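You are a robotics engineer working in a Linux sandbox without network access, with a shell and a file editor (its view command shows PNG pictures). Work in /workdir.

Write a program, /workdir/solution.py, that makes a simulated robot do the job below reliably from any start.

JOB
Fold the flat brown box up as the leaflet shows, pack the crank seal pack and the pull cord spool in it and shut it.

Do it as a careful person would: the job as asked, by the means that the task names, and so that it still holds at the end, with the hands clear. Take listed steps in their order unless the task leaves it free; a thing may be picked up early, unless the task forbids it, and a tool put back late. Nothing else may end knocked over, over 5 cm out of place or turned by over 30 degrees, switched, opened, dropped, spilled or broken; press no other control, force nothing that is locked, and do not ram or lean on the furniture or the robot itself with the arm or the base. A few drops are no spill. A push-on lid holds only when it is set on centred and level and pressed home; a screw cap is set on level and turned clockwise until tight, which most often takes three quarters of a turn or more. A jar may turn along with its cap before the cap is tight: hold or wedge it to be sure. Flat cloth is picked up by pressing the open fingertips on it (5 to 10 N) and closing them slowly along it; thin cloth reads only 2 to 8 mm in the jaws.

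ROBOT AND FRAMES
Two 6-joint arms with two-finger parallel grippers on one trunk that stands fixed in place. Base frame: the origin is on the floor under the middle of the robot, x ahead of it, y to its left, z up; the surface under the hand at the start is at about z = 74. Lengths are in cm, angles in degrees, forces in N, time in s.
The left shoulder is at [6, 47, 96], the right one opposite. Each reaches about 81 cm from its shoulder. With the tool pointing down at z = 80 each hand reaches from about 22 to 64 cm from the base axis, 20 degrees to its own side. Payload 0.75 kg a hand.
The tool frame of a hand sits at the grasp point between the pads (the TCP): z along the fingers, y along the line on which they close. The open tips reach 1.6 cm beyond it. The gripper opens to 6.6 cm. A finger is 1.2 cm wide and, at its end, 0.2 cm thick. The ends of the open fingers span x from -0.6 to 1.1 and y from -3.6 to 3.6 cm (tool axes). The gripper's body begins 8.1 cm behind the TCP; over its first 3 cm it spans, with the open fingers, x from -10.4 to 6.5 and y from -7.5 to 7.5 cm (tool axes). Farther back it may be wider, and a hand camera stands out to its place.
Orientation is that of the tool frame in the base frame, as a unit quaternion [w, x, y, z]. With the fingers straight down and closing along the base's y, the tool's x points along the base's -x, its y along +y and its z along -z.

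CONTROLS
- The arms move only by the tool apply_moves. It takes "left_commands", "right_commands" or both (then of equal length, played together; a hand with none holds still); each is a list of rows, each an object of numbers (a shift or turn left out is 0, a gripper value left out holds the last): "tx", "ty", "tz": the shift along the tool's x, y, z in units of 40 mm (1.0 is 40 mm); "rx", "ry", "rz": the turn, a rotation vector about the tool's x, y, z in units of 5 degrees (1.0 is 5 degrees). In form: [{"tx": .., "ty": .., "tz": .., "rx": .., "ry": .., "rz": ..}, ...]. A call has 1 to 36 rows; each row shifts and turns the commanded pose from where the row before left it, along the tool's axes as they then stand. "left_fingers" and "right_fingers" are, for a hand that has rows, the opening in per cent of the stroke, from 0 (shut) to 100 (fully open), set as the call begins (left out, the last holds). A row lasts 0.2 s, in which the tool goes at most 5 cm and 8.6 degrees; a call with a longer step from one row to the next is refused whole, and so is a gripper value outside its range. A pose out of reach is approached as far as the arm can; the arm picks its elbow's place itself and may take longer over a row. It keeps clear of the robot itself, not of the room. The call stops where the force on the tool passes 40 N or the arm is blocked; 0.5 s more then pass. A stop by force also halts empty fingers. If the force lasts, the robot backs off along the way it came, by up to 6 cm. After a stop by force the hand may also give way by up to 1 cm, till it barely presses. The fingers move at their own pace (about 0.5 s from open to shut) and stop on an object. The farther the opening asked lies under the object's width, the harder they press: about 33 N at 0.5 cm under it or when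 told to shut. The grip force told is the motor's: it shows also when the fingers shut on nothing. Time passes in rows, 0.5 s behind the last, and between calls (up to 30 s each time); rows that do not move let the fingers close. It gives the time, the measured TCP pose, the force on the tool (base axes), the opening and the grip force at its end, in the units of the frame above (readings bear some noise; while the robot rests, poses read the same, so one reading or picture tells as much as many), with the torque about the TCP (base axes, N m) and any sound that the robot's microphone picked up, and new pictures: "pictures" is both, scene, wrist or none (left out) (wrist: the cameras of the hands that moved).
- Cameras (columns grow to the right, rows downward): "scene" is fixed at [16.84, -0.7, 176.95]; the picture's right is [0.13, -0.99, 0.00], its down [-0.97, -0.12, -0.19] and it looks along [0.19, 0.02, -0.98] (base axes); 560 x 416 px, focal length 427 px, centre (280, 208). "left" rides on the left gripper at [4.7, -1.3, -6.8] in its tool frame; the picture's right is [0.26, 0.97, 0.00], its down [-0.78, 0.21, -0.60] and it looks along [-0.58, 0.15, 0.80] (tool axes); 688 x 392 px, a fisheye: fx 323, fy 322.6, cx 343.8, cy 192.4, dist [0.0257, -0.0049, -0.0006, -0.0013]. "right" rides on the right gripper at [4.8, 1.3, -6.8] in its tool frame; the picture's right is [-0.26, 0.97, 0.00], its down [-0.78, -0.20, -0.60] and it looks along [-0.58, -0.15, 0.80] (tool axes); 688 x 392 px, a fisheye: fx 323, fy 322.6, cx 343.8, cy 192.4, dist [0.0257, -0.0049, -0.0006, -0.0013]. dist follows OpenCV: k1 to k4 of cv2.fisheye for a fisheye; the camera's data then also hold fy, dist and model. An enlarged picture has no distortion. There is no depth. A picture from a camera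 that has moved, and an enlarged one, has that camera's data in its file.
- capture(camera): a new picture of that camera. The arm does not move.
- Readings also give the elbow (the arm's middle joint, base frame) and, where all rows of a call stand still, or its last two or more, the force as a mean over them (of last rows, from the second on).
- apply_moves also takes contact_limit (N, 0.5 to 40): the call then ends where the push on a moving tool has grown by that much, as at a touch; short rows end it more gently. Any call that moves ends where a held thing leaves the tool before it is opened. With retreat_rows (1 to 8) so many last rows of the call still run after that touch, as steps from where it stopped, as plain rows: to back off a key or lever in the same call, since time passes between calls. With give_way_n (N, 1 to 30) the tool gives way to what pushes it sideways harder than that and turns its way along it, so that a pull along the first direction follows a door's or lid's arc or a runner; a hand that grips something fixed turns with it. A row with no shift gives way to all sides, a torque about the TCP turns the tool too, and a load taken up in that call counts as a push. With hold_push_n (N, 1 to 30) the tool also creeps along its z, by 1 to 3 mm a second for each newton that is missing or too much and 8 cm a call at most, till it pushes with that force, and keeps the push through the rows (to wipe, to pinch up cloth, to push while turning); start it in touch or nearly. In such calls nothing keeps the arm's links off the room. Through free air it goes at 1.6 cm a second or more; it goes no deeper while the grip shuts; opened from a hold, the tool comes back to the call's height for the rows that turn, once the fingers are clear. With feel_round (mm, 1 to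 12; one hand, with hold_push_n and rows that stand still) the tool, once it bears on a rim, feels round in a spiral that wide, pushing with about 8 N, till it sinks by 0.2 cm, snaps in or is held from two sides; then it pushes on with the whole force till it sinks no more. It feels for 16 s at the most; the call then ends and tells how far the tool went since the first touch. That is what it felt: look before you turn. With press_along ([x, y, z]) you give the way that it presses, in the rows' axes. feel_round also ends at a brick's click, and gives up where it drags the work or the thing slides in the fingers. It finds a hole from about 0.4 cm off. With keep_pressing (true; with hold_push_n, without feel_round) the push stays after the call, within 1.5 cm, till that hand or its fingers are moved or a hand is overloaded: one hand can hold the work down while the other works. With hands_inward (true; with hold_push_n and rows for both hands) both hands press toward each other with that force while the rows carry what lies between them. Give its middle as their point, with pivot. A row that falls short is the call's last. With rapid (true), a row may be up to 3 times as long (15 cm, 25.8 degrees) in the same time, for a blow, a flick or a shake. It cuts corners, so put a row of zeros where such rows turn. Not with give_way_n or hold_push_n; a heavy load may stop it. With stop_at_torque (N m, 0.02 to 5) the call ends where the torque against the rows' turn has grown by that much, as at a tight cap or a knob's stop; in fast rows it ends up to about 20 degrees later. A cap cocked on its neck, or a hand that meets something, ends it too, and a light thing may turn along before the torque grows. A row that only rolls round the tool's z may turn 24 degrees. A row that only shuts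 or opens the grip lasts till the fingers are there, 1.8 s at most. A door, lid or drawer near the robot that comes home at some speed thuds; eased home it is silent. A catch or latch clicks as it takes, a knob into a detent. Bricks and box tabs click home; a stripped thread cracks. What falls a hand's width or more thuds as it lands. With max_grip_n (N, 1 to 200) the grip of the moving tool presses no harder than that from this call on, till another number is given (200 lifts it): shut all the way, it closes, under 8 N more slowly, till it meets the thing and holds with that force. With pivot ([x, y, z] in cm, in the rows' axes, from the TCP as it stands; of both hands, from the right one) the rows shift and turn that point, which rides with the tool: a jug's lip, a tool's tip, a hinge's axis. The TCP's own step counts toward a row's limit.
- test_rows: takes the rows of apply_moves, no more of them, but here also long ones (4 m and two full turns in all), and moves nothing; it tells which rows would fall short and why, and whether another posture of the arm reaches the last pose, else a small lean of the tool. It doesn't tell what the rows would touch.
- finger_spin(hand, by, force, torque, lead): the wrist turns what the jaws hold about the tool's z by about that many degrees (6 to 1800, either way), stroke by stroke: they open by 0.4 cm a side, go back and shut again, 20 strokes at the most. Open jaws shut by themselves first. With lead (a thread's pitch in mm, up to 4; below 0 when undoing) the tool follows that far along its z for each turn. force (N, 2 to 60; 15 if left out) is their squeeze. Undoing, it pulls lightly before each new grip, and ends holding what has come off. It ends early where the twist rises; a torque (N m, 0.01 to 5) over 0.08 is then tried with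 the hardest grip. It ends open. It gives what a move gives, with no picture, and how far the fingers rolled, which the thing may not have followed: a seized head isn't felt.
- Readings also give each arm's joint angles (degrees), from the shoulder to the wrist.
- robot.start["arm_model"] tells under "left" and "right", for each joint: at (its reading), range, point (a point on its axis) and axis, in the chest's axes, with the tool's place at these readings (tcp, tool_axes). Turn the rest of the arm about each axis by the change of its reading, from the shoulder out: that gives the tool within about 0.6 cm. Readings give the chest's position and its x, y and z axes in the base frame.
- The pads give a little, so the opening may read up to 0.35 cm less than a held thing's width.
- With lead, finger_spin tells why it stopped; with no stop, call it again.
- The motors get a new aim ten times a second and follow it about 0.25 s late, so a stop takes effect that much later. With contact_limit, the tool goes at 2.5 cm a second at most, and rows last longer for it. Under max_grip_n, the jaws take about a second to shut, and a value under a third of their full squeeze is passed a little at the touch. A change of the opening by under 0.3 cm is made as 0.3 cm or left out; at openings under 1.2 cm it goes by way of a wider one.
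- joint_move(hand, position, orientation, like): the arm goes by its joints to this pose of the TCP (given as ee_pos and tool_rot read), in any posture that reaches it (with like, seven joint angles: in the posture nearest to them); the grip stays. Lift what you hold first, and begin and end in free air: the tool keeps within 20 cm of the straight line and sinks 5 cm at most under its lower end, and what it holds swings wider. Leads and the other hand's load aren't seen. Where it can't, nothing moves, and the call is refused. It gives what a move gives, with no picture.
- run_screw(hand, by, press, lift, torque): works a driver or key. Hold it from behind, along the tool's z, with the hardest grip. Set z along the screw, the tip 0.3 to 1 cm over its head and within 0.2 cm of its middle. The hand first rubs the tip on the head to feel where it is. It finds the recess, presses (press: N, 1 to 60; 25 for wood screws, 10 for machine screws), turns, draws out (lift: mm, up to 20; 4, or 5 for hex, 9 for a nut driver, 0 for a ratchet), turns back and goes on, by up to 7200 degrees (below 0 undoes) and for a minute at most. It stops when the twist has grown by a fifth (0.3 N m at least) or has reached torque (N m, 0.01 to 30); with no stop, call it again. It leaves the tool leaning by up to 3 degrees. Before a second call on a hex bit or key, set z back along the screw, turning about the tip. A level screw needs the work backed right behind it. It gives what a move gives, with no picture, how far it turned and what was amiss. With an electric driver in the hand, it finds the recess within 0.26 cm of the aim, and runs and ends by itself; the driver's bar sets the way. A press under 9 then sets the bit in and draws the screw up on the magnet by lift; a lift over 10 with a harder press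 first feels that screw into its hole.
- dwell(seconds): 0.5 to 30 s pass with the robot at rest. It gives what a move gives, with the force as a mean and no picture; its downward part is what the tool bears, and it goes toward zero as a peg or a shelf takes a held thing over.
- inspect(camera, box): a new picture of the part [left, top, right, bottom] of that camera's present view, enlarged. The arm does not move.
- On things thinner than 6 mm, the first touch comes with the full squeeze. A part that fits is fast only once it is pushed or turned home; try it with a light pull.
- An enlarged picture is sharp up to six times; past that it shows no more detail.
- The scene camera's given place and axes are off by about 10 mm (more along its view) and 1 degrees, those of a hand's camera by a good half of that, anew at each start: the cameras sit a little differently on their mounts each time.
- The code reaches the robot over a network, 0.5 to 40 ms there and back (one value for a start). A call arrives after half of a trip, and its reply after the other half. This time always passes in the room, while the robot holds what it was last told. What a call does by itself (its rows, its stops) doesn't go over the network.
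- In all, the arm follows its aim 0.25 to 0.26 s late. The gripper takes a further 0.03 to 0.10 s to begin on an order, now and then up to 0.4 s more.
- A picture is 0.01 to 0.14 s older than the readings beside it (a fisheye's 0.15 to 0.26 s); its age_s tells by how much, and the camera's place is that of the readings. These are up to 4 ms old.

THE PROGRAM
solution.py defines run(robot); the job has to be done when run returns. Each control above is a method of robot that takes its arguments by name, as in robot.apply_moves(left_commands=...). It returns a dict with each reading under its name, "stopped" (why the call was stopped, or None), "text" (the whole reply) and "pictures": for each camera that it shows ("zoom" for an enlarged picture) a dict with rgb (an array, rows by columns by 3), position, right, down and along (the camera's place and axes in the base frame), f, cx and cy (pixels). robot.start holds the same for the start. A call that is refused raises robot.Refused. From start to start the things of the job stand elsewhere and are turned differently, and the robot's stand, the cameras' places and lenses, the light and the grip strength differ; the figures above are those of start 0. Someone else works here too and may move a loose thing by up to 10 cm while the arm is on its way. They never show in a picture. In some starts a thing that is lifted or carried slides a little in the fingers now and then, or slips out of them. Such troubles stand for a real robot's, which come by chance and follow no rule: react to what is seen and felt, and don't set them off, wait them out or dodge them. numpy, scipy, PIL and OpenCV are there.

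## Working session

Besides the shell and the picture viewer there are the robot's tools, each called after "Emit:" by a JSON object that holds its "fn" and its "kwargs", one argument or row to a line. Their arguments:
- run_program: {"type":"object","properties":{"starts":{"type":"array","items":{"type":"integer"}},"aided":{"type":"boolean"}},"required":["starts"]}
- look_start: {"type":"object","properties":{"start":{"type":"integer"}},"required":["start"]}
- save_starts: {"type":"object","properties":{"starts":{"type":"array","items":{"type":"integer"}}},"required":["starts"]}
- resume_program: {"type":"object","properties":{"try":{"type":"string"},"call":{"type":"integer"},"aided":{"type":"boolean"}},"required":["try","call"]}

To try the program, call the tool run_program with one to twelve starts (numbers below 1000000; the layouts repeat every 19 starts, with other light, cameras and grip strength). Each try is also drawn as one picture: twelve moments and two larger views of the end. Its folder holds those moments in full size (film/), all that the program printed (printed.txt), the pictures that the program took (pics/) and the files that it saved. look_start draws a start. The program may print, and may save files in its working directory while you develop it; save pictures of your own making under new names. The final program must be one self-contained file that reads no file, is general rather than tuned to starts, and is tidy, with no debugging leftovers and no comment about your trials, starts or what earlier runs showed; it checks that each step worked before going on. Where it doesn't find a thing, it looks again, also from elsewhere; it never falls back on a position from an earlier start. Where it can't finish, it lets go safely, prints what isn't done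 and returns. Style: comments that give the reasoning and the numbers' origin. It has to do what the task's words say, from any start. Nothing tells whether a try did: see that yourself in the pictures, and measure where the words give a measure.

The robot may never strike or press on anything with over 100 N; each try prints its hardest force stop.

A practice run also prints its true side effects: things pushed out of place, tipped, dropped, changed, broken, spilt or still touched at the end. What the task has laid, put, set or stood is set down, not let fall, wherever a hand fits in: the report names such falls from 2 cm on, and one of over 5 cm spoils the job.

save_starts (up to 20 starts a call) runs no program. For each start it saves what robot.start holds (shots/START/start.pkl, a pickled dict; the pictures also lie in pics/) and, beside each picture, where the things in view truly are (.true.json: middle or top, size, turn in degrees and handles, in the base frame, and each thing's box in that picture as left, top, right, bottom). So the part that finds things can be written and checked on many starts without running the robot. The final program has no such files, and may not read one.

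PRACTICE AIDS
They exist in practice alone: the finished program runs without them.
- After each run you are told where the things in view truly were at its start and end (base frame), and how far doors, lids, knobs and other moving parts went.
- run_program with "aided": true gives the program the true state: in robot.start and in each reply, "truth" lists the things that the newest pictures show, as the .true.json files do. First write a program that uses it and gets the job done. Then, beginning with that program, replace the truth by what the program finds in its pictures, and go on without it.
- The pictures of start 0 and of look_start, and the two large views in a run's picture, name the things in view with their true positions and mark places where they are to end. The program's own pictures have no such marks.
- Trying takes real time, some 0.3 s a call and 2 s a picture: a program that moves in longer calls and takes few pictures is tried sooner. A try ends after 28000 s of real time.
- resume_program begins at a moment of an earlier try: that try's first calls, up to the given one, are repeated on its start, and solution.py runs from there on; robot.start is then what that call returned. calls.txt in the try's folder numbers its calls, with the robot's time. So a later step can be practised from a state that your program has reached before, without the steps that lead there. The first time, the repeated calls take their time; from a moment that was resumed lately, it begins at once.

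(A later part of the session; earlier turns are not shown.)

```bash
cd /workdir && cat dev/ops0.py
```

```text
import sys
sys.path.insert(0,'/workdir/src')
import dev
from f_rig import *
def low(al,op,sel):
    Rm=attitude(*al); P=finger_points(op,[0]); W=P@Rm.T; P=P[sel(P,W)]; W=P@Rm.T; return P[W[:,2]<W[:,2].min()+.03].mean(0)
def side(rig,s,ph,al,hh,ah,hp,v=0,N=14,top=137):
    o=low(al,6.6,lambda P,W:(s*W[:,0]>s*W[:,0].mean())&(np.abs(P[:,1])<3.4))
    H=lambda z,f=0: at(rig,(*hp,z),ah,F=(0,0,-f)); m=vec(s,1,1)
    P=lambda u,z,F=(0,0,0): at(rig,(s*u,v,z),al,o,F=m*F)
    def arc(a,N=0,T=0,r=5.77,h=0): return P(8.65+r*cosd(a)+h*sind(a),r*sind(a)+h-h*cosd(a),vec(-cosd(a),0,-sind(a))*N+vec(-sind(a),0,cosd(a))*T)
    go(rig,fingers={ph:6.6},**{ph:P(15.2,9)}); go(rig,fingers={hh:0},**{hh:H(9)})
    rig.move(2,**{ph:[P(15.2,1.5)],hh:[H(1.5)]},free=True)
    rig.move(.5,**{hh:[H(.3),H(.3,22)],ph:[P(15.2,-.1,(0,0,-4))]})
    rig.move(.35,**{ph:[P(14.4,-.1,(-3,0,-4)),arc(0,N,-3),arc(0,N),arc(8,N,1),arc(16,N,2),arc(24,N,2.5),arc(32,12,3),arc(40,10,3),arc(48,8,3),arc(56,6,3)]}); tr(rig,'up')
    rig.move(.6,**{ph:[P(10.5,4.7,(-4,0,-1))]+[arc(a,0,4.5,4.5,.15) for a in (90,105,120,top)]},wait=15); tr(rig,'top')
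    rig.move(.9,**{ph:[arc(a,0,2,4.5,.15) for a in (120,100)]+[P(11.5,4.7),P(11.5,9)]})
    rig.move(2,**{hh:[H(.5),H(9)]}); tr(rig,'off'); settruth(rig)
def drag(rig,place,pl=(0,19),pr=(0,-4)):
    al,ar=(0,-15,0),(0,15,0); S=lambda z,f=0: dict(left=[at(rig,(*pl,z),al,F=(0,0,-f))],right=[at(rig,(*pr,z),ar,F=(0,0,-f))])
    go(rig,fingers={'left':0,'right':0},**{h:p[0] for h,p in S(9).items()})
    rig.move(2,**S(1.5),free=True); rig.move(.5,**S(.3,7))
    a=rig.scene.place.copy(); d=vec(place)-a; st={'left':[],'right':[]}
    for t in np.linspace(0,1,5)[1:]:
        rig.scene.state[PLACE]=a+d*t
        for h,p in S(.3,7).items(): st[h].append((p[0][0],p[0][1]+3*np.r_[unit(d[:2]),0]))
    rig.move(.8,**st); rig.move(.8,**S(.5)); rig.move(2,**S(9)); settruth(rig); tr(rig,'dragged')
def ang(rig,name):
    if hasattr(builtins,'DRY'): return None
    for t in rig.reply['truth']:
        if t['name'][15:].replace('right ','+').replace('left ','-')==name: return t['now']
import builtins
def side(rig,s,ph,al,hh,ah,hp,a0,v=0,N=14,top=137):
    o=low(al,6.6,lambda P,W:(s*W[:,0]>s*W[:,0].mean())&(np.abs(P[:,1])<3.4))
    H=lambda z,f=0: at(rig,(*hp,z),ah,F=(0,0,-f)); m=vec(s,1,1); nm='+side' if s>0 else '-side'
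    P=lambda u,z,F=(0,0,0): at(rig,(s*u,v,z),al,o,F=m*F)
    def arc(a,N=0,T=0,r=5.77,h=0,dz=0): return P(8.65+r*cosd(a)+h*sind(a),r*sind(a)+h-h*cosd(a)-dz,vec(-cosd(a),0,-sind(a))*N+vec(-sind(a),0,cosd(a))*T)
    go(rig,fingers={ph:6.6},**{ph:P(15.2,9)}); go(rig,fingers={hh:0},**{hh:H(9)})
    rig.move(2,**{ph:[P(15.2,1.5)],hh:[H(1.5)]},free=True)
    rig.move(.5,**{hh:[H(.3),H(.3,22)]})
    for k in range(5):
        if a0>=30: break
        a1=20 if a0<3 else 45 if a0<14 else 70; h0=5.77*sind(a0); dz=min(h0+.1,1.8); dn=(0,0,-4 if h0<.3 else 0)
        n=lambda a: N*np.interp(a,(10,70),(1,.35))
        rig.move(.5,**{ph:[P(15.2,h0-dz,dn),P(8.8+5.77*cosd(a0),h0-dz,dn)]})
        rig.move(.35,**{ph:[arc(a0,n(a0),0,dz=dz)]+[arc(a,n(a),min(.2*(a-a0),4),dz=dz) for a in np.linspace(a0,a1,5)[1:]]},wait=8); tr(rig,('up',a1))
        rig.move(.8,**{ph:[arc(a1*.7,0,0,6.2,dz=dz),P(15.2,1.5)]}); tr(rig,'off'); settruth(rig)
        a0=ang(rig,nm) if ang(rig,nm) is not None else .55*a1
    z=min(5.77*sind(a0)-1.5,4)
    rig.move(.8,**{ph:[P(15.2,z),P(9+5.77*cosd(a0),z)]})
    rig.move(.5,**{ph:[arc(a,2,min(.15*(a-a0),4),dz=1.4,h=.15) for a in np.linspace(a0+8,90,4)]+[arc(a,0,4.5,4.4,.15) for a in (105,120,top)]},wait=18); tr(rig,'top')
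    rig.move(.9,**{ph:[arc(a,0,2,4.5,.15) for a in (120,100)]+[P(11.5,4.7),P(11.5,9)]})
    rig.move(2,**{hh:[H(.5),H(9)]}); tr(rig,'off'); settruth(rig)
def setang(rig):
    if hasattr(builtins,'DRY'): return
    for t in rig.reply['truth']:
        if 'now' in t:
            n=t['name'][15:]; s='+' if n.startswith('right') else '-' if n.startswith('left') else ''
            n=n.replace('right ','').replace('left ',''); n={'front wall':'front','wall top':'top','inner wall':'inner','back wall':'back','lid wing':'wing','lid flap':'flap'}.get(n,n)+s
            rig.scene.state[ANGLES.start+CREASES.index(n)]=t['now']
def ear(rig,s,t,hand,flip,lean=16,op=2.3,end=4.0):
    sm='+' if s>0 else '-'; A=rig.scene.angles; a=A['side'+sm]; p,Rs=fold(A)['side'+sm]
    tilt=(90-a)*.4*(s>0); Rm=attitude(-s*tilt,-t*lean,90*flip)
    def P(h,d,z=3.4): return at(rig,p+Rs@vec(s*(8.65+z),t*(7.32-d),h-op/2),Rm)   # h: B's pad inside the side, d: past the hinge
    go(rig,fingers={hand:op},**{hand:P(-1.9,-4,9)})
    rig.move(1.5,**{hand:[P(-1.9,-4)]},free=True)
    rig.move(.6,**{hand:[P(-.5,-4),P(1,-3.6),P(op-.35,-2.2),P(op-.35,end)]},wait=18); tr(rig,'in')
    rig.move(1,**{hand:[P(op-.35,-2.5),P(op-.35,-2.5,9)]}); tr(rig,'off')
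def hold(rig,hand,p,att,f=15):
    H=lambda z,f=0: at(rig,(*p,z),att,F=(0,0,-f))
    go(rig,fingers={hand:0},**{hand:H(10)}); rig.move(2,**{hand:[H(1.5)]},free=True); rig.move(.5,**{hand:[H(.3),H(.3,f)]}); rig.H=(hand,p,att); settruth(rig)
def letgo(rig):
    hand,p,att=rig.H; rig.move(2,**{hand:[at(rig,(*p,.5),att),at(rig,(*p,10),att)]}); settruth(rig); setang(rig)
def grip_pose(rig,A,panel,point,z,y,**ch):
    p,Rp=fold({**A,**ch})[panel]; return at(rig,p+Rp@vec(point),Rp@axes(z,y))
def ear(rig,s,t,hand,top=156):
    sm='+' if s>0 else '-'; A=rig.scene.angles; a=A['side'+sm]; nm=('front ear' if t<0 else 'back ear')+sm; e0=A[nm]; arm=rig.arms[hand]
    best=None
    for flip in (1,-1):
        P=lambda e,a,u=12.4,flip=flip: grip_pose(rig,A,nm,(s*u,t*11.2,0),(-s,0,0),(0,0,flip),**{nm:e,'side'+sm:a})
        q=[arm.motor_angles(P(e,86)[0]) for e in np.linspace(e0,top,8)]
        if any(x is None for x in q) or np.abs(np.diff(q,axis=0)).max()>60: continue
        c=np.abs(np.array(q)[:,5]).max()
        if best is None or c<best[0]: best=(c,P)
    P=best[1]; a1=a=max(a,84)
    go(rig,fingers={hand:2.6},**{hand:P(e0,a1,17.5)})
    rig.move(1.5,**{hand:[P(e0,(a+a1)/2,15),P(e0,a)]},free=True)
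    rig.move(1,**{hand:[P(e0,a)]},fingers={hand:0},wait=2)
    rig.move(.6,**{hand:[P(e,min(86,a+e/3)) for e in np.linspace(e0,top,12)[1:]]},wait=18); tr(rig,'in')
    rig.move(.6,**{hand:[P(e,84) for e in np.linspace(top,92,6)[1:]]})
    rig.move(1,**{hand:[P(92,84)]},fingers={hand:2.4},wait=1)
    rig.move(1.5,**{hand:[P(92,84,17.5)]}); tr(rig,'off')
def thing(rig,name):
    for t in rig.reply.get('truth',[]):
        if t['name']==name: return t
def carry(rig,a,b,roll,roll2=None,lean=8):
    W=lambda p,z,r: ((vec(p[0],p[1],74+z)-attitude(0,lean,r)@TIP,attitude(0,lean,r)),np.zeros(3))
    go(rig,right=W(a,9,roll),fingers={'right':6.6}); rig.move(1.5,right=[W(a,3,roll)],free=True); rig.move(.8,right=[W(a,.4,roll)])
    rig.move(1,right=[W(a,.4,roll)],fingers={'right':0},wait=2); log('GRIP',rig.arms['right'].opening)
    r2=roll if roll2 is None else roll2; z=b[2] if len(b)>2 else 0
    rig.move(2,right=[W(a,9.5,roll),W(b,9.5,r2),W(b,2+z,r2)]); rig.move(.5,right=[W(b,.35+z,r2)])
    rig.move(1,right=[W(b,.35+z,r2)],fingers={'right':6.6},wait=2); rig.move(2,right=[W(b,11,r2)])
def front_up(rig,lean=40,N=10):
    al=(0,lean,0); o=low(al,6.6,lambda P,W:(W[:,1]<W[:,1].mean())&(np.abs(P[:,1])<3.4)); r=12.12
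    P=lambda v,z,F=(0,0,0): at(rig,(0,v,z),al,o,F=F)
    def arc(a,N=0,T=0,r=r,dz=0): return P(-7.65-r*cosd(a)+dz*sind(lean-5),r*sind(a)-dz*cosd(lean-5),vec(0,cosd(a),-sind(a))*N+vec(0,sind(a),cosd(a))*T)
    go(rig,right=P(-21,9),fingers={'right':6.6}); rig.move(2,right=[P(-21,1.5)],free=True)
    rig.move(.5,right=[P(-20.7,-.1,(0,0,-4)),P(-19.8,-.1,(0,3,-4))])
    rig.move(.4,right=[arc(0,N,-2),arc(0,N),arc(7,N,2.5),arc(14,N,2.5),arc(20,N*.8,2.5)],wait=6); tr(rig,'lift')
    rig.move(.8,right=[arc(12,0,0,12.8),P(-21,.4)]); tr(rig,'off'); setang(rig); settruth(rig); a0=max(rig.scene.angles['front'],8)
    dz=min(2,r*sind(a0)*1.1)
    rig.move(.9,right=[arc(a0,0,0,dz=dz)]+[arc(a,2,2.5,dz=dz) for a in np.arange(a0+8,50,8)]+[arc(a,0,3,dz=dz,r=11.6) for a in (58,68,78)]+[P(-7.6,9.5,(0,3,0))],wait=18); tr(rig,'up')
    rig.move(1.5,right=[arc(a,0,0,dz=dz,r=11.6) for a in (78,60,45)]+[P(-19,6)]); tr(rig,'off'); setang(rig); settruth(rig)
def roll(rig):
    def I(psi,r): 
        t=min(psi,90); return vec(-7.65+.68*sind(t),5.97+.68*cosd(t))+r*vec(sind(psi),cosd(psi))+.15*vec(-cosd(psi),sind(psi))
    def P(p,tilt,op,F=(0,0,0)): return at(rig,(0,*p),(0,tilt,0),(.41,op/2,1.6),F=F)
    T=lambda psi,f: f*vec(0,cosd(psi),-sind(psi))
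    a0=rig.scene.angles['front']; W=lambda a,r=10.3: vec(-7.65-r*cosd(a)-.5,r*sind(a))
    rig.move(1.5,right=[P(W(a0-8,14)+(-1,0),35,6.6),P(W(a0-8),35,6.6)])
    rig.move(.7,right=[P(W(a),35,6.6) for a in np.linspace(a0,88,5)]+[P(I(p,4.3),35-p/18,6.6,T(p,6)) for p in (15,30,45,60,75,90)],wait=4); tr(rig,90)
    snap(rig,p=(0,-5,4),w=12)
    for psi,r,tilt in ((110,4.3,20),(128,4.3,8),(146,3.6,0),(162,3.1,-4),(180,3,-6)):
        i=I(psi,r); op=(i[0]+8.1)/cosd(tilt)
        rig.move(.5,right=[P(i,tilt,op,T(psi,3))],fingers={'right':op if psi<180 else 0},wait=3); tr(rig,psi)
    rig.take(rig.robot.dwell(seconds=3)); tr(rig,'held'); snap(rig,p=(0,-5,4),w=12)
    rig.move(.5,right=[P(i+(1,0),0,3)],fingers={'right':3},wait=2); tr(rig,'open')
    rig.move(1.5,right=[P(i+(1,7),0,3)]); tr(rig,'off')
def need(ok,what=''):
    if not ok and not hasattr(builtins,'DRY'): raise SystemExit('FAILED '+str(what))
def front_up(rig,N=9):
    r=12.12
    def tool(lean):
        al=(0,lean,0); o=low(al,6.6,lambda P,W:(W[:,1]<W[:,1].mean())&(np.abs(P[:,1])<3.4))
        return lambda v,z,F=(0,0,0): at(rig,(0,v,z),al,o,F=F)
    def arc(a,N=0,T=0,r=r,dz=0,lean=16): return tool(lean)(-7.65-r*cosd(a)-dz*sind(lean-5),r*sind(a)-dz*cosd(lean-5),vec(0,cosd(a),-sind(a))*N+vec(0,sind(a),cosd(a))*T)
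    P=tool(16)
    go(rig,right=P(-20.6,9),fingers={'right':6.6}); rig.move(2,right=[P(-20.6,1.5)],free=True)
    need(rig.move(.4,right=[P(-20.5,0,(0,0,-3)),P(-19.8,0,(0,2,-3))]))
    need(rig.move(.4,right=[arc(0,N,-2),arc(0,N),arc(7,N,2.5),arc(14,N,2.5),arc(22,N*.8,2.5)],wait=6)); tr(rig,'lift')
    rig.move(.8,right=[arc(12,0,0,12.8),P(-21,.6)]); tr(rig,'off'); setang(rig); settruth(rig); a0=rig.scene.angles['front']; need(a0>5,a0); a0=max(a0,8)
    h=r*sind(a0); P=tool(40)
    rig.move(.9,right=[P(-21,max(h-1.4,.5)),P(-19.2,max(h-1.4,.5))]+[arc(a,0,2.5,r=10.6,lean=40) for a in np.arange(a0+8,80,8)]+[P(-7.6,9.5,(0,3,0))],wait=18); tr(rig,'up')
    rig.move(1.5,right=[arc(a,0,0,r=10.6,lean=40) for a in (78,60,45)]+[P(-19,6)]); tr(rig,'off'); setang(rig); settruth(rig); need(rig.scene.angles['front']>35)
def front_up(rig,N=15):
    r=12.12
    def tool(lean):
        al=(0,lean,0); o=low(al,6.6,lambda P,W:(W[:,1]<W[:,1].mean())&(np.abs(P[:,1])<3.4))
        return lambda v,z,F=(0,0,0): at(rig,(0,v,z),al,o,F=F)
    def arc(a,N=0,T=0,r=r,dz=0,lean=14): return tool(lean)(-7.65-r*cosd(a),r*sind(a)-dz,vec(0,cosd(a),-sind(a))*N+vec(0,sind(a),cosd(a))*T)
    P=tool(14)
    go(rig,right=P(-20.6,9),fingers={'right':6.6}); rig.move(2,right=[P(-20.6,1.5)],free=True)
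    need(rig.move(.4,right=[P(-20.5,0,(0,0,-3)),P(-19.9,0,(0,0,-3))]))
    need(rig.move(.4,right=[arc(0,N,-2)],wait=1)); tr(rig,'press')
    need(rig.move(.25,right=[arc(0,N,0),arc(2,N,1),arc(4,N,2)],wait=1)); tr(rig,'lift0')
    need(rig.move(.4,right=[arc(7,N,2.5),arc(14,N*.9,2.5),arc(22,N*.8,2.5)],wait=6)); tr(rig,'lift')
    rig.move(.8,right=[arc(12,0,0,12.8),P(-21,.6)]); tr(rig,'off'); setang(rig); settruth(rig); a0=rig.scene.angles['front']; need(a0>5,a0); a0=max(a0,8)
    h=r*sind(a0); P=tool(40)
    rig.move(.9,right=[P(-21,max(h-1.4,.5)),P(-19.2,max(h-1.4,.5))]+[arc(a,0,2.5,r=10.6,lean=40) for a in np.arange(a0+8,80,8)]+[P(-7.6,9.5,(0,3,0))],wait=18); tr(rig,'up')
    rig.move(1.5,right=[arc(a,0,0,r=10.6,lean=40) for a in (78,60,45)]+[P(-19,6)]); tr(rig,'off'); setang(rig); settruth(rig); need(rig.scene.angles['front']>35)
def front_push(rig):
    al=(0,40,0); o=low(al,6.6,lambda P,W:(W[:,1]<W[:,1].mean())&(np.abs(P[:,1])<3.4))
    P=lambda v,z,F=(0,0,0): at(rig,(0,v,z),al,o,F=F)
    arc=lambda a,r,T=2.5: P(-7.65-r*cosd(a),r*sind(a),vec(0,sind(a),cosd(a))*T)
    rig.move(1.5,right=[P(-21,2.5)],free=True)
    need(rig.move(.5,right=[P(-20.8,.55),P(-18.8,.55)])); tr(rig,'under')
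    need(rig.move(.8,right=[arc(8,10.6),arc(16,10),arc(30,9.5)])); tr(rig,30)
    need(rig.move(.9,right=[arc(a,9.5) for a in (45,60,75,90,97)],wait=15)); tr(rig,'up')
    rig.move(1.5,right=[arc(a,9.5,0) for a in (78,60,45)]+[P(-19,6)]); tr(rig,'off'); setang(rig); settruth(rig); need(rig.scene.angles['front']>35)
def overfold(rig,s,ph,al,hh,ah,hp,top=152,v=0):
    o=low(al,6.6,lambda P,W:(s*W[:,0]>s*W[:,0].mean())&(np.abs(P[:,1])<3.4))
    H=lambda z,f=0: at(rig,(*hp,z),ah,F=(0,0,-f)); m=vec(s,1,1)
    P=lambda u,z,F=(0,0,0): at(rig,(s*u,v,z),al,o,F=m*F)
    def arc(a,T=0,r=4.5,h=.15): return P(8.65+r*cosd(a)+h*sind(a),r*sind(a)+h-h*cosd(a),vec(-sind(a),0,cosd(a))*T)
    go(rig,fingers={ph:6.6},**{ph:P(11.5,9)}); go(rig,fingers={hh:0},**{hh:H(9)})
    rig.move(2,**{ph:[P(11.5,4.5)],hh:[H(1.5)]},free=True)
    rig.move(.5,**{hh:[H(.3),H(.3,15)]})
    rig.move(.6,**{ph:[arc(a,T) for a,T in ((80,0),(100,2),(120,4),(135,6),(145,9),(top,10))]},wait=4); tr(rig,'top')
    rig.take(rig.robot.dwell(seconds=3)); tr(rig,'held')
    rig.move(.9,**{ph:[arc(a,2) for a in (135,120,100)]+[P(11.5,4.7),P(11.5,9)]})
    rig.move(2,**{hh:[H(.5),H(9)]}); tr(rig,'off'); settruth(rig); setang(rig)
def front_pry(rig,N=13,r=6.2,a1=50):
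    al=(0,14,0); o=low(al,6.6,lambda P,W:(W[:,1]<W[:,1].mean())&(np.abs(P[:,1])<3.4))
    P=lambda v,z,F=(0,0,0): at(rig,(0,v,z),al,o,F=F)
    arc=lambda a,N,T: P(-19.77+r-r*cosd(a),r*sind(a),vec(0,cosd(a),-sind(a))*N+vec(0,sind(a),cosd(a))*T)
    go(rig,right=P(-20.8,9),fingers={'right':6.6}); rig.move(2,right=[P(-20.8,1.5)],free=True)
    need(rig.move(.4,right=[P(-20.5,0,(0,0,-3)),P(-19.9,0,(0,0,-3))]))
    need(rig.move(.4,right=[arc(0,N,-2)]+[arc(a,N*np.interp(a,(20,70),(1,.5)),min(a*.15,3)) for a in np.linspace(0,a1,6)],wait=8)); tr(rig,'lift')
    rig.move(.8,right=[P(-21,3)]); tr(rig,'off'); settruth(rig); setang(rig); need(rig.scene.angles['top']>3)
def roll(rig,up=.1):
    def I(psi,r): 
        t=psi/2; return vec(-7.65+.68*sind(t),5.97+.68*cosd(t))+r*vec(sind(psi),cosd(psi))+.15*vec(-cosd(psi),sind(psi))+vec(0,up)
    def P(p,tilt,op,F=(0,0,0)): return at(rig,(0,*p),(0,tilt,0),(.41,op/2,1.6),F=F)
    T=lambda psi,f: f*vec(0,cosd(psi),-sind(psi))
    a0=rig.scene.angles['front']; W=lambda a,r=10.3: vec(-7.65-r*cosd(a)-.5,r*sind(a))
    rig.move(1.5,right=[P(W(a0-8,14)+(-1,0),35,6.6),P(W(a0-8),35,6.6)])
    rig.move(.7,right=[P(W(a),35,6.6) for a in np.linspace(a0,88,5)]+[P(I(p,4.6),35-p/18,6.6,T(p,4)) for p in (15,30,45,60,75,90)],wait=2); tr(rig,90)
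    for psi,r,tilt in ((110,4.6,20),(128,4.6,8),(146,4.6,0),(162,4.4,-4),(180,4.2,-2)):
        i=I(psi,r); op=(i[0]+8.1)/cosd(tilt)
        rig.move(.5,right=[P(i,tilt,op,T(psi,3))],fingers={'right':op if psi<180 else 0},wait=1); tr(rig,psi)
< truncated lines 201-209 >
...]},free=True); rig.move(1,**{hand:[P(13.6)]},fingers={hand:0},wait=2)
    rig.scene.state[PLACE]=place; rig.move(1,3,**{hand:[P(13.6)]},wait=1); rig.move(1,**{hand:[P(13.6)]},fingers={hand:3},wait=2)
    rig.move(2,**{hand:[P(20)]}); settruth(rig); tr(rig,'slid')
def ear(rig,s,t,hand,top=156):
    sm='+' if s>0 else '-'; A=rig.scene.angles; a=A['side'+sm]; nm=('front ear' if t<0 else 'back ear')+sm; e0=max(A[nm],2); arm=rig.arms[hand]
    best=None
    for flip in (1,-1):
        P=lambda e,a,u=12.4,flip=flip: grip_pose(rig,A,nm,(s*u,t*11.2,0),(-s,0,0),(0,0,flip),**{nm:e,'side'+sm:a})
        q=[arm.motor_angles(P(e,87)[0]) for e in np.linspace(e0,top,8)]
        if any(x is None for x in q) or np.abs(np.diff(q,axis=0)).max()>60: continue
        c=np.abs(np.array(q)[:,5]).max()
        if best is None or c<best[0]: best=(c,P)
    P=best[1]
    go(rig,fingers={hand:5.4},**{hand:P(e0,a,17.5)})
    rig.move(1.5,**{hand:[P(e0,a)]},free=True)
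    rig.move(1,**{hand:[P(e0,a)]},fingers={hand:0},wait=2)
    rig.move(.6,**{hand:[P(e,87) for e in np.linspace(e0,top,12)[1:]]},wait=18); tr(rig,'in')
    rig.move(.6,**{hand:[P(e,87) for e in np.linspace(top,88,6)[1:]]})
    rig.move(1,**{hand:[P(88,87)]},fingers={hand:2.4},wait=1)
    rig.move(1.5,**{hand:[P(88,87,17.5)]}); tr(rig,'off')
def pry(rig,hand,t,edge,r,N=11,a1=50,lean=14):
    al=(0,-t*lean,0); o=low(al,6.6,lambda P,W:(t*W[:,1]>t*W[:,1].mean())&(np.abs(P[:,1])<3.4)); m=vec(1,-t,1)
    P=lambda v,z,F=(0,0,0): at(rig,(0,t*(edge-v),z),al,o,F=m*F)
    arc=lambda a,N,T: P(r-r*cosd(a),r*sind(a),vec(0,cosd(a),-sind(a))*N+vec(0,sind(a),cosd(a))*T)
    go(rig,fingers={hand:6.6},**{hand:P(-1,9)}); rig.move(2,**{hand:[P(-.4,1.2)]},free=True)
    need(rig.move(.4,**{hand:[P(-.4,0,(0,0,-2))]})); need(rig.move(.4,**{hand:[arc(0,N,-2)]}))
    need(rig.move(.4,**{hand:[arc(0,N,0),arc(10,N,1.5),arc(15,N,2)]})); tr(rig,'lift0')
    need(rig.move(.4,**{hand:[arc(a,N*np.interp(a,(30,70),(1,.5)),2) for a in np.linspace(15,a1,5)[1:]]},wait=8)); tr(rig,'lift')
    rig.move(.8,**{hand:[P(-1.2,3)]}); tr(rig,'off'); settruth(rig); setang(rig)
def pry(rig,hand,t,edge,r,N=14,strokes=((19,14),(50,8)),lean=14):
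    al=(0,-t*lean,0); o=low(al,6.6,lambda P,W:(t*W[:,1]>t*W[:,1].mean())&(np.abs(P[:,1])<3.4)); m=vec(1,-t,1)
    P=lambda v,z,F=(0,0,0): at(rig,(0,t*(edge-v),z),al,o,F=m*F)
    arc=lambda a,N,T: P(r-r*cosd(a),r*sind(a),vec(0,cosd(a),-sind(a))*N+vec(0,sind(a),cosd(a))*T)
    go(rig,fingers={hand:6.6},**{hand:P(-1,9)}); rig.move(2,**{hand:[P(-.4,1.2)]},free=True)
    for a1,wait in strokes:
        need(rig.move(.4,**{hand:[P(-.4,0,(0,0,-2))]})); need(rig.move(.4,**{hand:[arc(0,N,-3)]})); tr(rig,'press')
        need(rig.move(.4,**{hand:[arc(a,N*np.interp(a,(30,70),(1,.5)),min(a*.15,2)) for a in np.linspace(0,a1,5)]},wait=wait)); tr(rig,'lift')
        rig.move(.5,**{hand:[arc(a1*.6,N*.6,0),arc(a1*.3,0,0),P(-.6,r*sind(a1*.3))]}); tr(rig,'off'); settruth(rig); setang(rig)
def pry(rig,hand,t,edge,r,N=12,strokes=((50,8),),lean=14,dn=7,done=lambda A:True):
    al=(0,-t*lean,0); o=low(al,6.6,lambda P,W:(t*W[:,1]>t*W[:,1].mean())&(np.abs(P[:,1])<3.4)); m=vec(1,-t,1)
    P=lambda v,z,F=(0,0,0): at(rig,(0,t*(edge-v),z),al,o,F=m*F)
    arc=lambda a,N,T: P(r-r*cosd(a),r*sind(a),vec(0,cosd(a),-sind(a))*N+vec(0,sind(a),cosd(a))*T)
    go(rig,fingers={hand:6.6},**{hand:P(-1,9)}); rig.move(2,**{hand:[P(-.4,1.2)]},free=True)
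    for a1,wait in strokes:
        need(rig.move(.4,**{hand:[P(-.4,0,(0,0,-2))]})); need(rig.move(.4,**{hand:[arc(0,N,-dn)]})); tr(rig,'press')
        need(rig.move(.4,**{hand:[arc(a,N*np.interp(a,(30,70),(1,.5)),min(a*.15,2)) for a in np.linspace(0,a1,5)]},wait=wait)); tr(rig,'lift')
        rig.move(.5,**{hand:[arc(a1*.6,N*.6,0),arc(a1*.3,0,0),P(-.6,r*sind(a1*.3))]}); tr(rig,'off'); settruth(rig); setang(rig)
        if done(rig.scene.angles): break
def back_push(rig):
    al=(0,-35,0); o=low(al,6.6,lambda P,W:(W[:,1]>W[:,1].mean())&(np.abs(P[:,1])<3.4))
    P=lambda v,z,F=(0,0,0): at(rig,(0,v,z),al,o,F=F)
    arc=lambda a,r,T=1: P(7.65+r*cosd(a),r*sind(a),vec(0,-sind(a),cosd(a))*T)
    rig.move(1.5,left=[P(34,2.5)],free=True)
    need(rig.move(.5,left=[P(33.6,.55),P(31.8,.55)])); tr(rig,'under')
    need(rig.move(1,left=[arc(5,23.5),arc(12,22.5),arc(30,21.8)])); tr(rig,30)
    need(rig.move(1.5,left=[arc(a,21.5) for a in (45,60,75,88,100)],wait=15)); tr(rig,'up')
    rig.move(2,left=[arc(a,21.5,0) for a in (80,60,45)]+[arc(42,27,0)]); tr(rig,'off'); setang(rig); settruth(rig)
def roll(rig,up=.1):
    def I(psi,r): 
        t=psi/2; return vec(-7.65+.68*sind(t),5.97+.68*cosd(t))+r*vec(sind(psi),cosd(psi))+.15*vec(-cosd(psi),sind(psi))+vec(0,up)
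    def P(p,tilt,op,F=(0,0,0)): return at(rig,(0,*p),(0,tilt,0),(.41,op/2,1.6),F=F)
    T=lambda psi,f: f*vec(0,cosd(psi),-sind(psi))
    a0=rig.scene.angles['front']; W=lambda a,r=10.3: vec(-7.65-r*cosd(a)-.5,r*sind(a))
    rig.move(1.5,right=[P(W(a0-8,14)+(-1,0),35,6.6),P(W(a0-8),35,6.6)])
    rig.move(.7,right=[P(W(a),35,6.6) for a in np.linspace(a0,88,5)]+[P(I(p,4.6),35-p/18,6.6,T(p,4)) for p in (15,30,45,60,75,90)],wait=2); tr(rig,90)
    for psi,r,tilt in ((110,4.6,20),(128,4.6,8),(146,4.6,0),(162,4.4,-2)):
        i=I(psi,r); op=(i[0]+8.1)/cosd(tilt)
        rig.move(.5,right=[P(i,tilt,op,T(psi,3))],fingers={'right':op},wait=1); tr(rig,psi)
    save(rig,'pre')
    Q=lambda z,f=0: at(rig,(0,-7.33,z),(0,0,0),F=(0,0,-f))
    rig.move(.5,right=[Q(1.9)],fingers={'right':0},wait=2); tr(rig,'pinch')
    for z,f in ((1.6,6),(1.3,12),(1.1,20)):
        rig.move(.3,right=[Q(z,f)],wait=1); tr(rig,('down',f))
    rig.move(.5,right=[Q(1.4)],fingers={'right':3},wait=2); tr(rig,'open')
    rig.move(1.5,right=[Q(9)]); tr(rig,'off')
def wing_grip(rig,A,s,e,tilt,flip,back=0,**ch):
    nm='wing'+'+-'[s<0]; z=vec(-s*sind(tilt),-cosd(tilt),0)
    return grip_pose(rig,A,nm,vec(s*12.2,24.0,0)-back*z,z,(0,0,flip),**{nm:e},**ch)
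def wing_pinch(rig,A,s,e,tilt,flip,back=0,rho=3.4,v=23.3,**ch):
    g=(180-e)/2; b=vec(-s*cosd(g),0,sind(g)); y=vec(s*sind(g),0,cosd(g))*flip; z=vec(0,-cosd(tilt),0)+b*sind(tilt)
    R=axes(z,y); x=max((-.08,.9),key=lambda x:(R@vec(x,0,0))@b)
    p=vec(s*8.2,v,0)+b*(rho*cosd(g)-.15*sind(g)-back)-R@vec(x,0,1.6)
    return grip_pose(rig,A,'lid',p,z,y,**ch),2*(rho*sind(g)+.15*cosd(g))
def flap_grip(rig,A,e,tilt,flip,back=0,u=0,**ch):
    z=vec(sind(tilt),-cosd(tilt),0)
    return grip_pose(rig,A,'flap',vec(u,32.0,0)-back*z,z,(0,0,flip),flap=e,**ch)
def check(rig,hand,seq,skip=(),other=None):
    out=[]; a=rig.arms[hand]; B=box_pose(rig.scene.place); q=None
    for P,op,A in seq:
        q=a.motor_angles(P[0],q)
        if q is None: return None
        b=arm_balls(a,q,op); g=card_gaps((b[:,:3]-B[0])@B[1],A)
        gb={k:(v-b[:,3])[(b[:,3]>0) if k in skip else slice(None)].min() for k,v in g.items()}; k=min(gb,key=gb.get)
        out.append((q,k,gb[k],plate_gap(b),(b[:,2]-b[:,3]).min()-TABLE,ball_gap(b,other) if other is not None else 99))
    Q=np.round([o[0] for o in out]).astype(int); w=min(out,key=lambda o:o[2])
    return 'q3>%d q4 %s q5 %s q6 %s gap %s %.1f pl %.1f tb %.1f oth %.1f'%(Q[:,2].min(),Q[:,3],Q[:,4],Q[:,5],w[1],w[2],min(o[3] for o in out),min(o[4] for o in out),min(o[5] for o in out))
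def slide_front(rig,place):
    Q=lambda z: at(rig,(0,-7.33,z),(0,0,0))
    go(rig,right=Q(9),fingers={'right':3}); rig.move(1.5,right=[Q(3.5)],free=True); rig.move(1,right=[Q(3.5)],fingers={'right':0},wait=2)
    rig.scene.state[PLACE]=place; rig.move(1,3,right=[Q(3.5)],wait=1); rig.move(1,right=[Q(3.5)],fingers={'right':3},wait=2)
    rig.move(2,right=[Q(10)]); settruth(rig); tr(rig,'slid')
def wing(rig,s,t1,f1,t2,f2,top=115,end=158):
    nm='wing'+'+-'[s<0]; A=rig.scene.angles; G=lambda e,back=0: wing_grip(rig,A,s,e,t1,f1,back); e0=A[nm]
    go(rig,left=G(e0,7),fingers={'left':4}); rig.move(1.5,left=[G(e0)],free=True); rig.move(1,left=[G(e0)],fingers={'left':0},wait=2); tr(rig,'gripped')
    rig.move(.8,left=[G(e) for e in np.linspace(e0,top,9)[1:]],wait=12); tr(rig,'in')
    rig.move(.8,left=[G(e) for e in np.linspace(top,68,4)[1:]]); rig.move(1,left=[G(68)],fingers={'left':3},wait=1); rig.move(2,left=[G(68,8)]); tr(rig,'off'); settruth(rig); setang(rig)
    A=rig.scene.angles; e0=A[nm] if A[nm]>10 else 65; P=lambda e,back=0,v=23.3: wing_pinch(rig,A,s,e,t2,f2,back,v=v)
    go(rig,left=P(e0,4,28)[0],fingers={'left':6.6}); rig.move(1.5,left=[P(e0,4)[0],P(e0)[0]],free=True); tr(rig,'ready')
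    for e in np.linspace(e0,end,5)[1:]: rig.move(.8,left=[P(e)[0]],fingers={'left':P(e)[1]},wait=1 if e<end else 16); tr(rig,round(e))
    rig.move(1,left=[P(110)[0]],fingers={'left':6.6}); rig.move(1.5,left=[P(100,3)[0],P(100,4,29)[0]]); tr(rig,'off'); settruth(rig); setang(rig)
def hold(rig,hand,p,att,f=15,op=0):
    H=lambda z,f=0: at(rig,(*p,z),att,F=(0,0,-f))
    go(rig,fingers={hand:op},**{hand:H(10)}); rig.move(2,**{hand:[H(1.5)]},free=True); rig.move(.5,**{hand:[H(.3),H(.3,f)]}); rig.H=(hand,p,att); settruth(rig)
def wing(rig,s,t1,f1,t2,f2,top=120,end=156):
    nm='wing'+'+-'[s<0]; A=rig.scene.angles; G=lambda e,back=0: wing_grip(rig,A,s,e,t1,f1,back); e0=A[nm]
    go(rig,left=G(e0,7),fingers={'left':4}); rig.move(1.5,left=[G(e0)],free=True); rig.move(1,left=[G(e0)],fingers={'left':0},wait=2); tr(rig,'gripped')
    rig.move(.8,left=[G(e) for e in np.linspace(e0,top,9)[1:]],wait=14); tr(rig,'in')
    rig.move(.8,left=[G(e) for e in np.linspace(top,68,4)[1:]]); rig.move(1,left=[G(68)],fingers={'left':3},wait=1); rig.move(2,left=[G(68,8)]); tr(rig,'off'); settruth(rig); rig.scene.expect(nm,66,5); setang(rig)
    A=rig.scene.angles; e0=A[nm]; P=lambda e,back=0,v=23.3: wing_pinch(rig,A,s,e,t2,f2,back,v=v,rho=4.1)
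    e0=90
    go(rig,left=P(e0,4,28)[0],fingers={'left':6.6}); rig.move(1.2,left=[P(e0,4)[0],P(e0,1)[0]],free=True); rig.move(.6,left=[P(e0)[0]]); tr(rig,'ready')
    for e in np.linspace(e0,end,5)[1:]: rig.move(.8,left=[P(e)[0]],fingers={'left':P(e)[1]},wait=1 if e<end else 16); tr(rig,round(e))
    rig.move(1,left=[P(110)[0]],fingers={'left':6.6}); rig.move(1.5,left=[P(100,3)[0],P(100,4,29)[0]]); tr(rig,'off'); settruth(rig); rig.scene.expect(nm,90,5); setang(rig)
def flap(rig,tilt=25,flip=-1,top=110):
    A=rig.scene.angles; G=lambda e,back=0: flap_grip(rig,A,e,tilt,flip,back); e0=A['flap']; r=.6*top-4
    go(rig,left=G(e0,6),fingers={'left':4}); rig.move(1.5,left=[G(e0)],free=True); rig.move(1,left=[G(e0)],fingers={'left':0},wait=2); tr(rig,'gripped')
    rig.move(.8,left=[G(e) for e in np.linspace(e0,top,9)[1:]],wait=14); tr(rig,'in')
    rig.move(.8,left=[G(e) for e in np.linspace(top,r,4)[1:]]); rig.move(1,left=[G(r)],fingers={'left':3},wait=1); rig.move(2,left=[G(r,8)]); tr(rig,'off'); settruth(rig); rig.scene.expect('flap',r,5); setang(rig)
def shut(rig,lean=48):
    A=rig.scene.angles; al=(0,-lean,0); o=(.41,-3.43,1.6); ar=(0,50,90)
    L=lambda p,F=(0,0,0): at(rig,(0,*p),al,o,F=F)
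    Rr=lambda p,F=(0,0,0): at(rig,(0,*p),ar,F=F)
    up=lambda a,r: vec(7.65,.15)+r*vec(cosd(a),sind(a))+.15*vec(sind(a),-cosd(a))
    lid=lambda ph,h: vec(7.65,5.94)+h*vec(-cosd(ph),sind(ph))+.2*vec(sind(ph),cosd(ph))
    def fl(ph,f,rho=3.2,out=.25): return lid(ph,14.31)-.2*vec(sind(ph),cosd(ph))+rho*vec(-cosd(ph-f),sind(ph-f))+out*vec(sind(ph-f),cosd(ph-f))
    go(rig,right=Rr((-11,7)),fingers={'right':0}); rig.move(1,right=[Rr((-8.2,4.3))],free=True)
    a0=A['back']+A['lid']*.7
    go(rig,left=L(up(a0-14,24)),fingers={'left':6.6}); rig.move(1.2,left=[L(up(a0-12,18))],free=True); tr(rig,'under')
    rig.move(1.2,left=[L(up(a,r)) for a,r in ((a0,18),(55,17),(70,14.5),(82,12),(90,10.7))]); tr(rig,'up')
    for phs in ((75,60),(52,),(46,),(40,)): rig.move(.4,left=[L(lid(p,4.9)) for p in phs]); tr(rig,phs)
    snap(rig,p=(0,0,6),w=16); save(rig,'half')
    f0=A['flap']
    rig.move(1.5,right=[Rr((-12,8)),Rr(fl(40,f0,out=2)+(-1,0))]); tr(rig,'ready')
    Lp=lambda ph: L((3.4,lid(ph,4.3/cosd(ph))[1]))
    for ph,f in ((40,f0),(39,75),(37,90),(33,106),(26,106),(20,106),(16,104)):
        rig.move(.5,right=[Rr(fl(ph,f))],left=[Lp(ph)]); tr(rig,(ph,f))
    rig.move(1,right=[Rr((-12,9))]); tr(rig,'away')
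    for ph in (8,0): rig.move(.3,left=[Lp(ph)]); tr(rig,ph)
    P=lambda z,f=0: at(rig,(0,-5.5,z),(0,25,90),F=(0,0,-f))
    rig.move(1,right=[P(10),P(7)]); rig.move(.4,right=[P(6.1,10)],wait=10); tr(rig,'pressed')
    rig.move(1,left=[L((6,10)),L((10,16))]); tr(rig,'left off')
    rig.move(1,right=[P(6.2),P(12)]); tr(rig,'off'); rig.take(rig.robot.dwell(seconds=10)); snap(rig,p=(0,0,6),w=16)
def wing2(rig,s,t2,f2,e0=100,end=166):
    nm='wing'+'+-'[s<0]; A=rig.scene.angles; P=lambda e,back=0,v=23.3: wing_pinch(rig,A,s,e,t2,f2,back,v=v,rho=4.1)
    go(rig,left=P(e0,4,28)[0],fingers={'left':6.6}); rig.move(1.2,left=[P(e0,4)[0],P(e0,1)[0]],free=True); rig.move(.6,left=[P(e0)[0]]); tr(rig,'ready')
    for e in np.linspace(e0,end,4)[1:]: rig.move(.8,left=[P(e)[0]],fingers={'left':P(e)[1]},wait=1 if e<end else 16); tr(rig,round(e))
    rig.move(1,left=[P(110)[0]],fingers={'left':6.6}); rig.move(1.5,left=[P(100,3)[0],P(100,4,29)[0]]); tr(rig,'off'); settruth(rig); rig.scene.expect(nm,90,5); setang(rig)
def shut(rig,lean=48):
    A=rig.scene.angles; al=(0,-lean,0); o=(.41,-3.43,1.6); ar=(0,50,90)
    L=lambda p,F=(0,0,0): at(rig,(0,*p),al,o,F=F)
    Rr=lambda p,F=(0,0,0): at(rig,(0,*p),ar,F=F)
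    up=lambda a,r: vec(7.65,.15)+r*vec(cosd(a),sind(a))+.15*vec(sind(a),-cosd(a))
    lid=lambda ph,h: vec(7.65,5.94)+h*vec(-cosd(ph),sind(ph))+.15*vec(sind(ph),cosd(ph))
    def fl(ph,f,rho=3.2,out=.25): return lid(ph,14.31)-.15*vec(sind(ph),cosd(ph))+rho*vec(-cosd(ph-f),sind(ph-f))+out*vec(sind(ph-f),cosd(ph-f))
    N=lambda ph,f=6: -f*vec(0,sind(ph),cosd(ph))
    go(rig,right=Rr((-11,7)),fingers={'right':0}); rig.move(1,right=[Rr((-8.0,4.3))],free=True)
    a0=A['back']+A['lid']*.7
    go(rig,left=L(up(a0-14,24)),fingers={'left':6.6}); rig.move(1.2,left=[L(up(a0-12,18))],free=True); tr(rig,'under')
    rig.move(1.2,left=[L(up(a,r)) for a,r in ((a0,18),(55,17),(70,14.5),(82,12),(90,10.7))]); tr(rig,'up')
    for phs in ((75,60),(50,40),(34,28)): rig.move(.4,left=[L(lid(p,4.9),N(p)) for p in phs]); tr(rig,phs)
    snap(rig,p=(0,0,6),w=16); save(rig,'half')
    f0=A['flap']
    rig.move(1.5,right=[Rr((-12,6)),Rr(fl(28,f0,out=2)+(-3,0)),Rr(fl(28,f0,out=1.5))]); tr(rig,'ready')
    Lp=lambda ph,f=6: L((3.35,lid(ph,4.3/cosd(ph))[1]),N(ph,f))
    for ph,f in ((28,f0),(28,75),(28,90),(27,108),(23,108),(19,108),(16,104)):
        rig.move(.5,right=[Rr(fl(ph,f),(0,3*(f>80),0))],left=[Lp(ph)]); tr(rig,(ph,f))
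    rig.move(1,right=[Rr((-12,9))]); tr(rig,'away')
    for ph in (8,0): rig.move(.3,left=[Lp(ph,12)]); tr(rig,ph)
    P=lambda z,f=0: at(rig,(0,-5.5,z),(0,25,90),F=(0,0,-f))
    rig.move(1,right=[P(10),P(7)]); rig.move(.4,right=[P(6.1,10)],wait=10); tr(rig,'pressed'); save(rig,'pressed')
    rig.move(1,left=[L((6,10)),L((10,16))]); tr(rig,'left off')
    rig.move(1,right=[P(6.2),P(12)]); tr(rig,'off'); rig.take(rig.robot.dwell(seconds=10)); snap(rig,p=(0,0,6),w=16)
```

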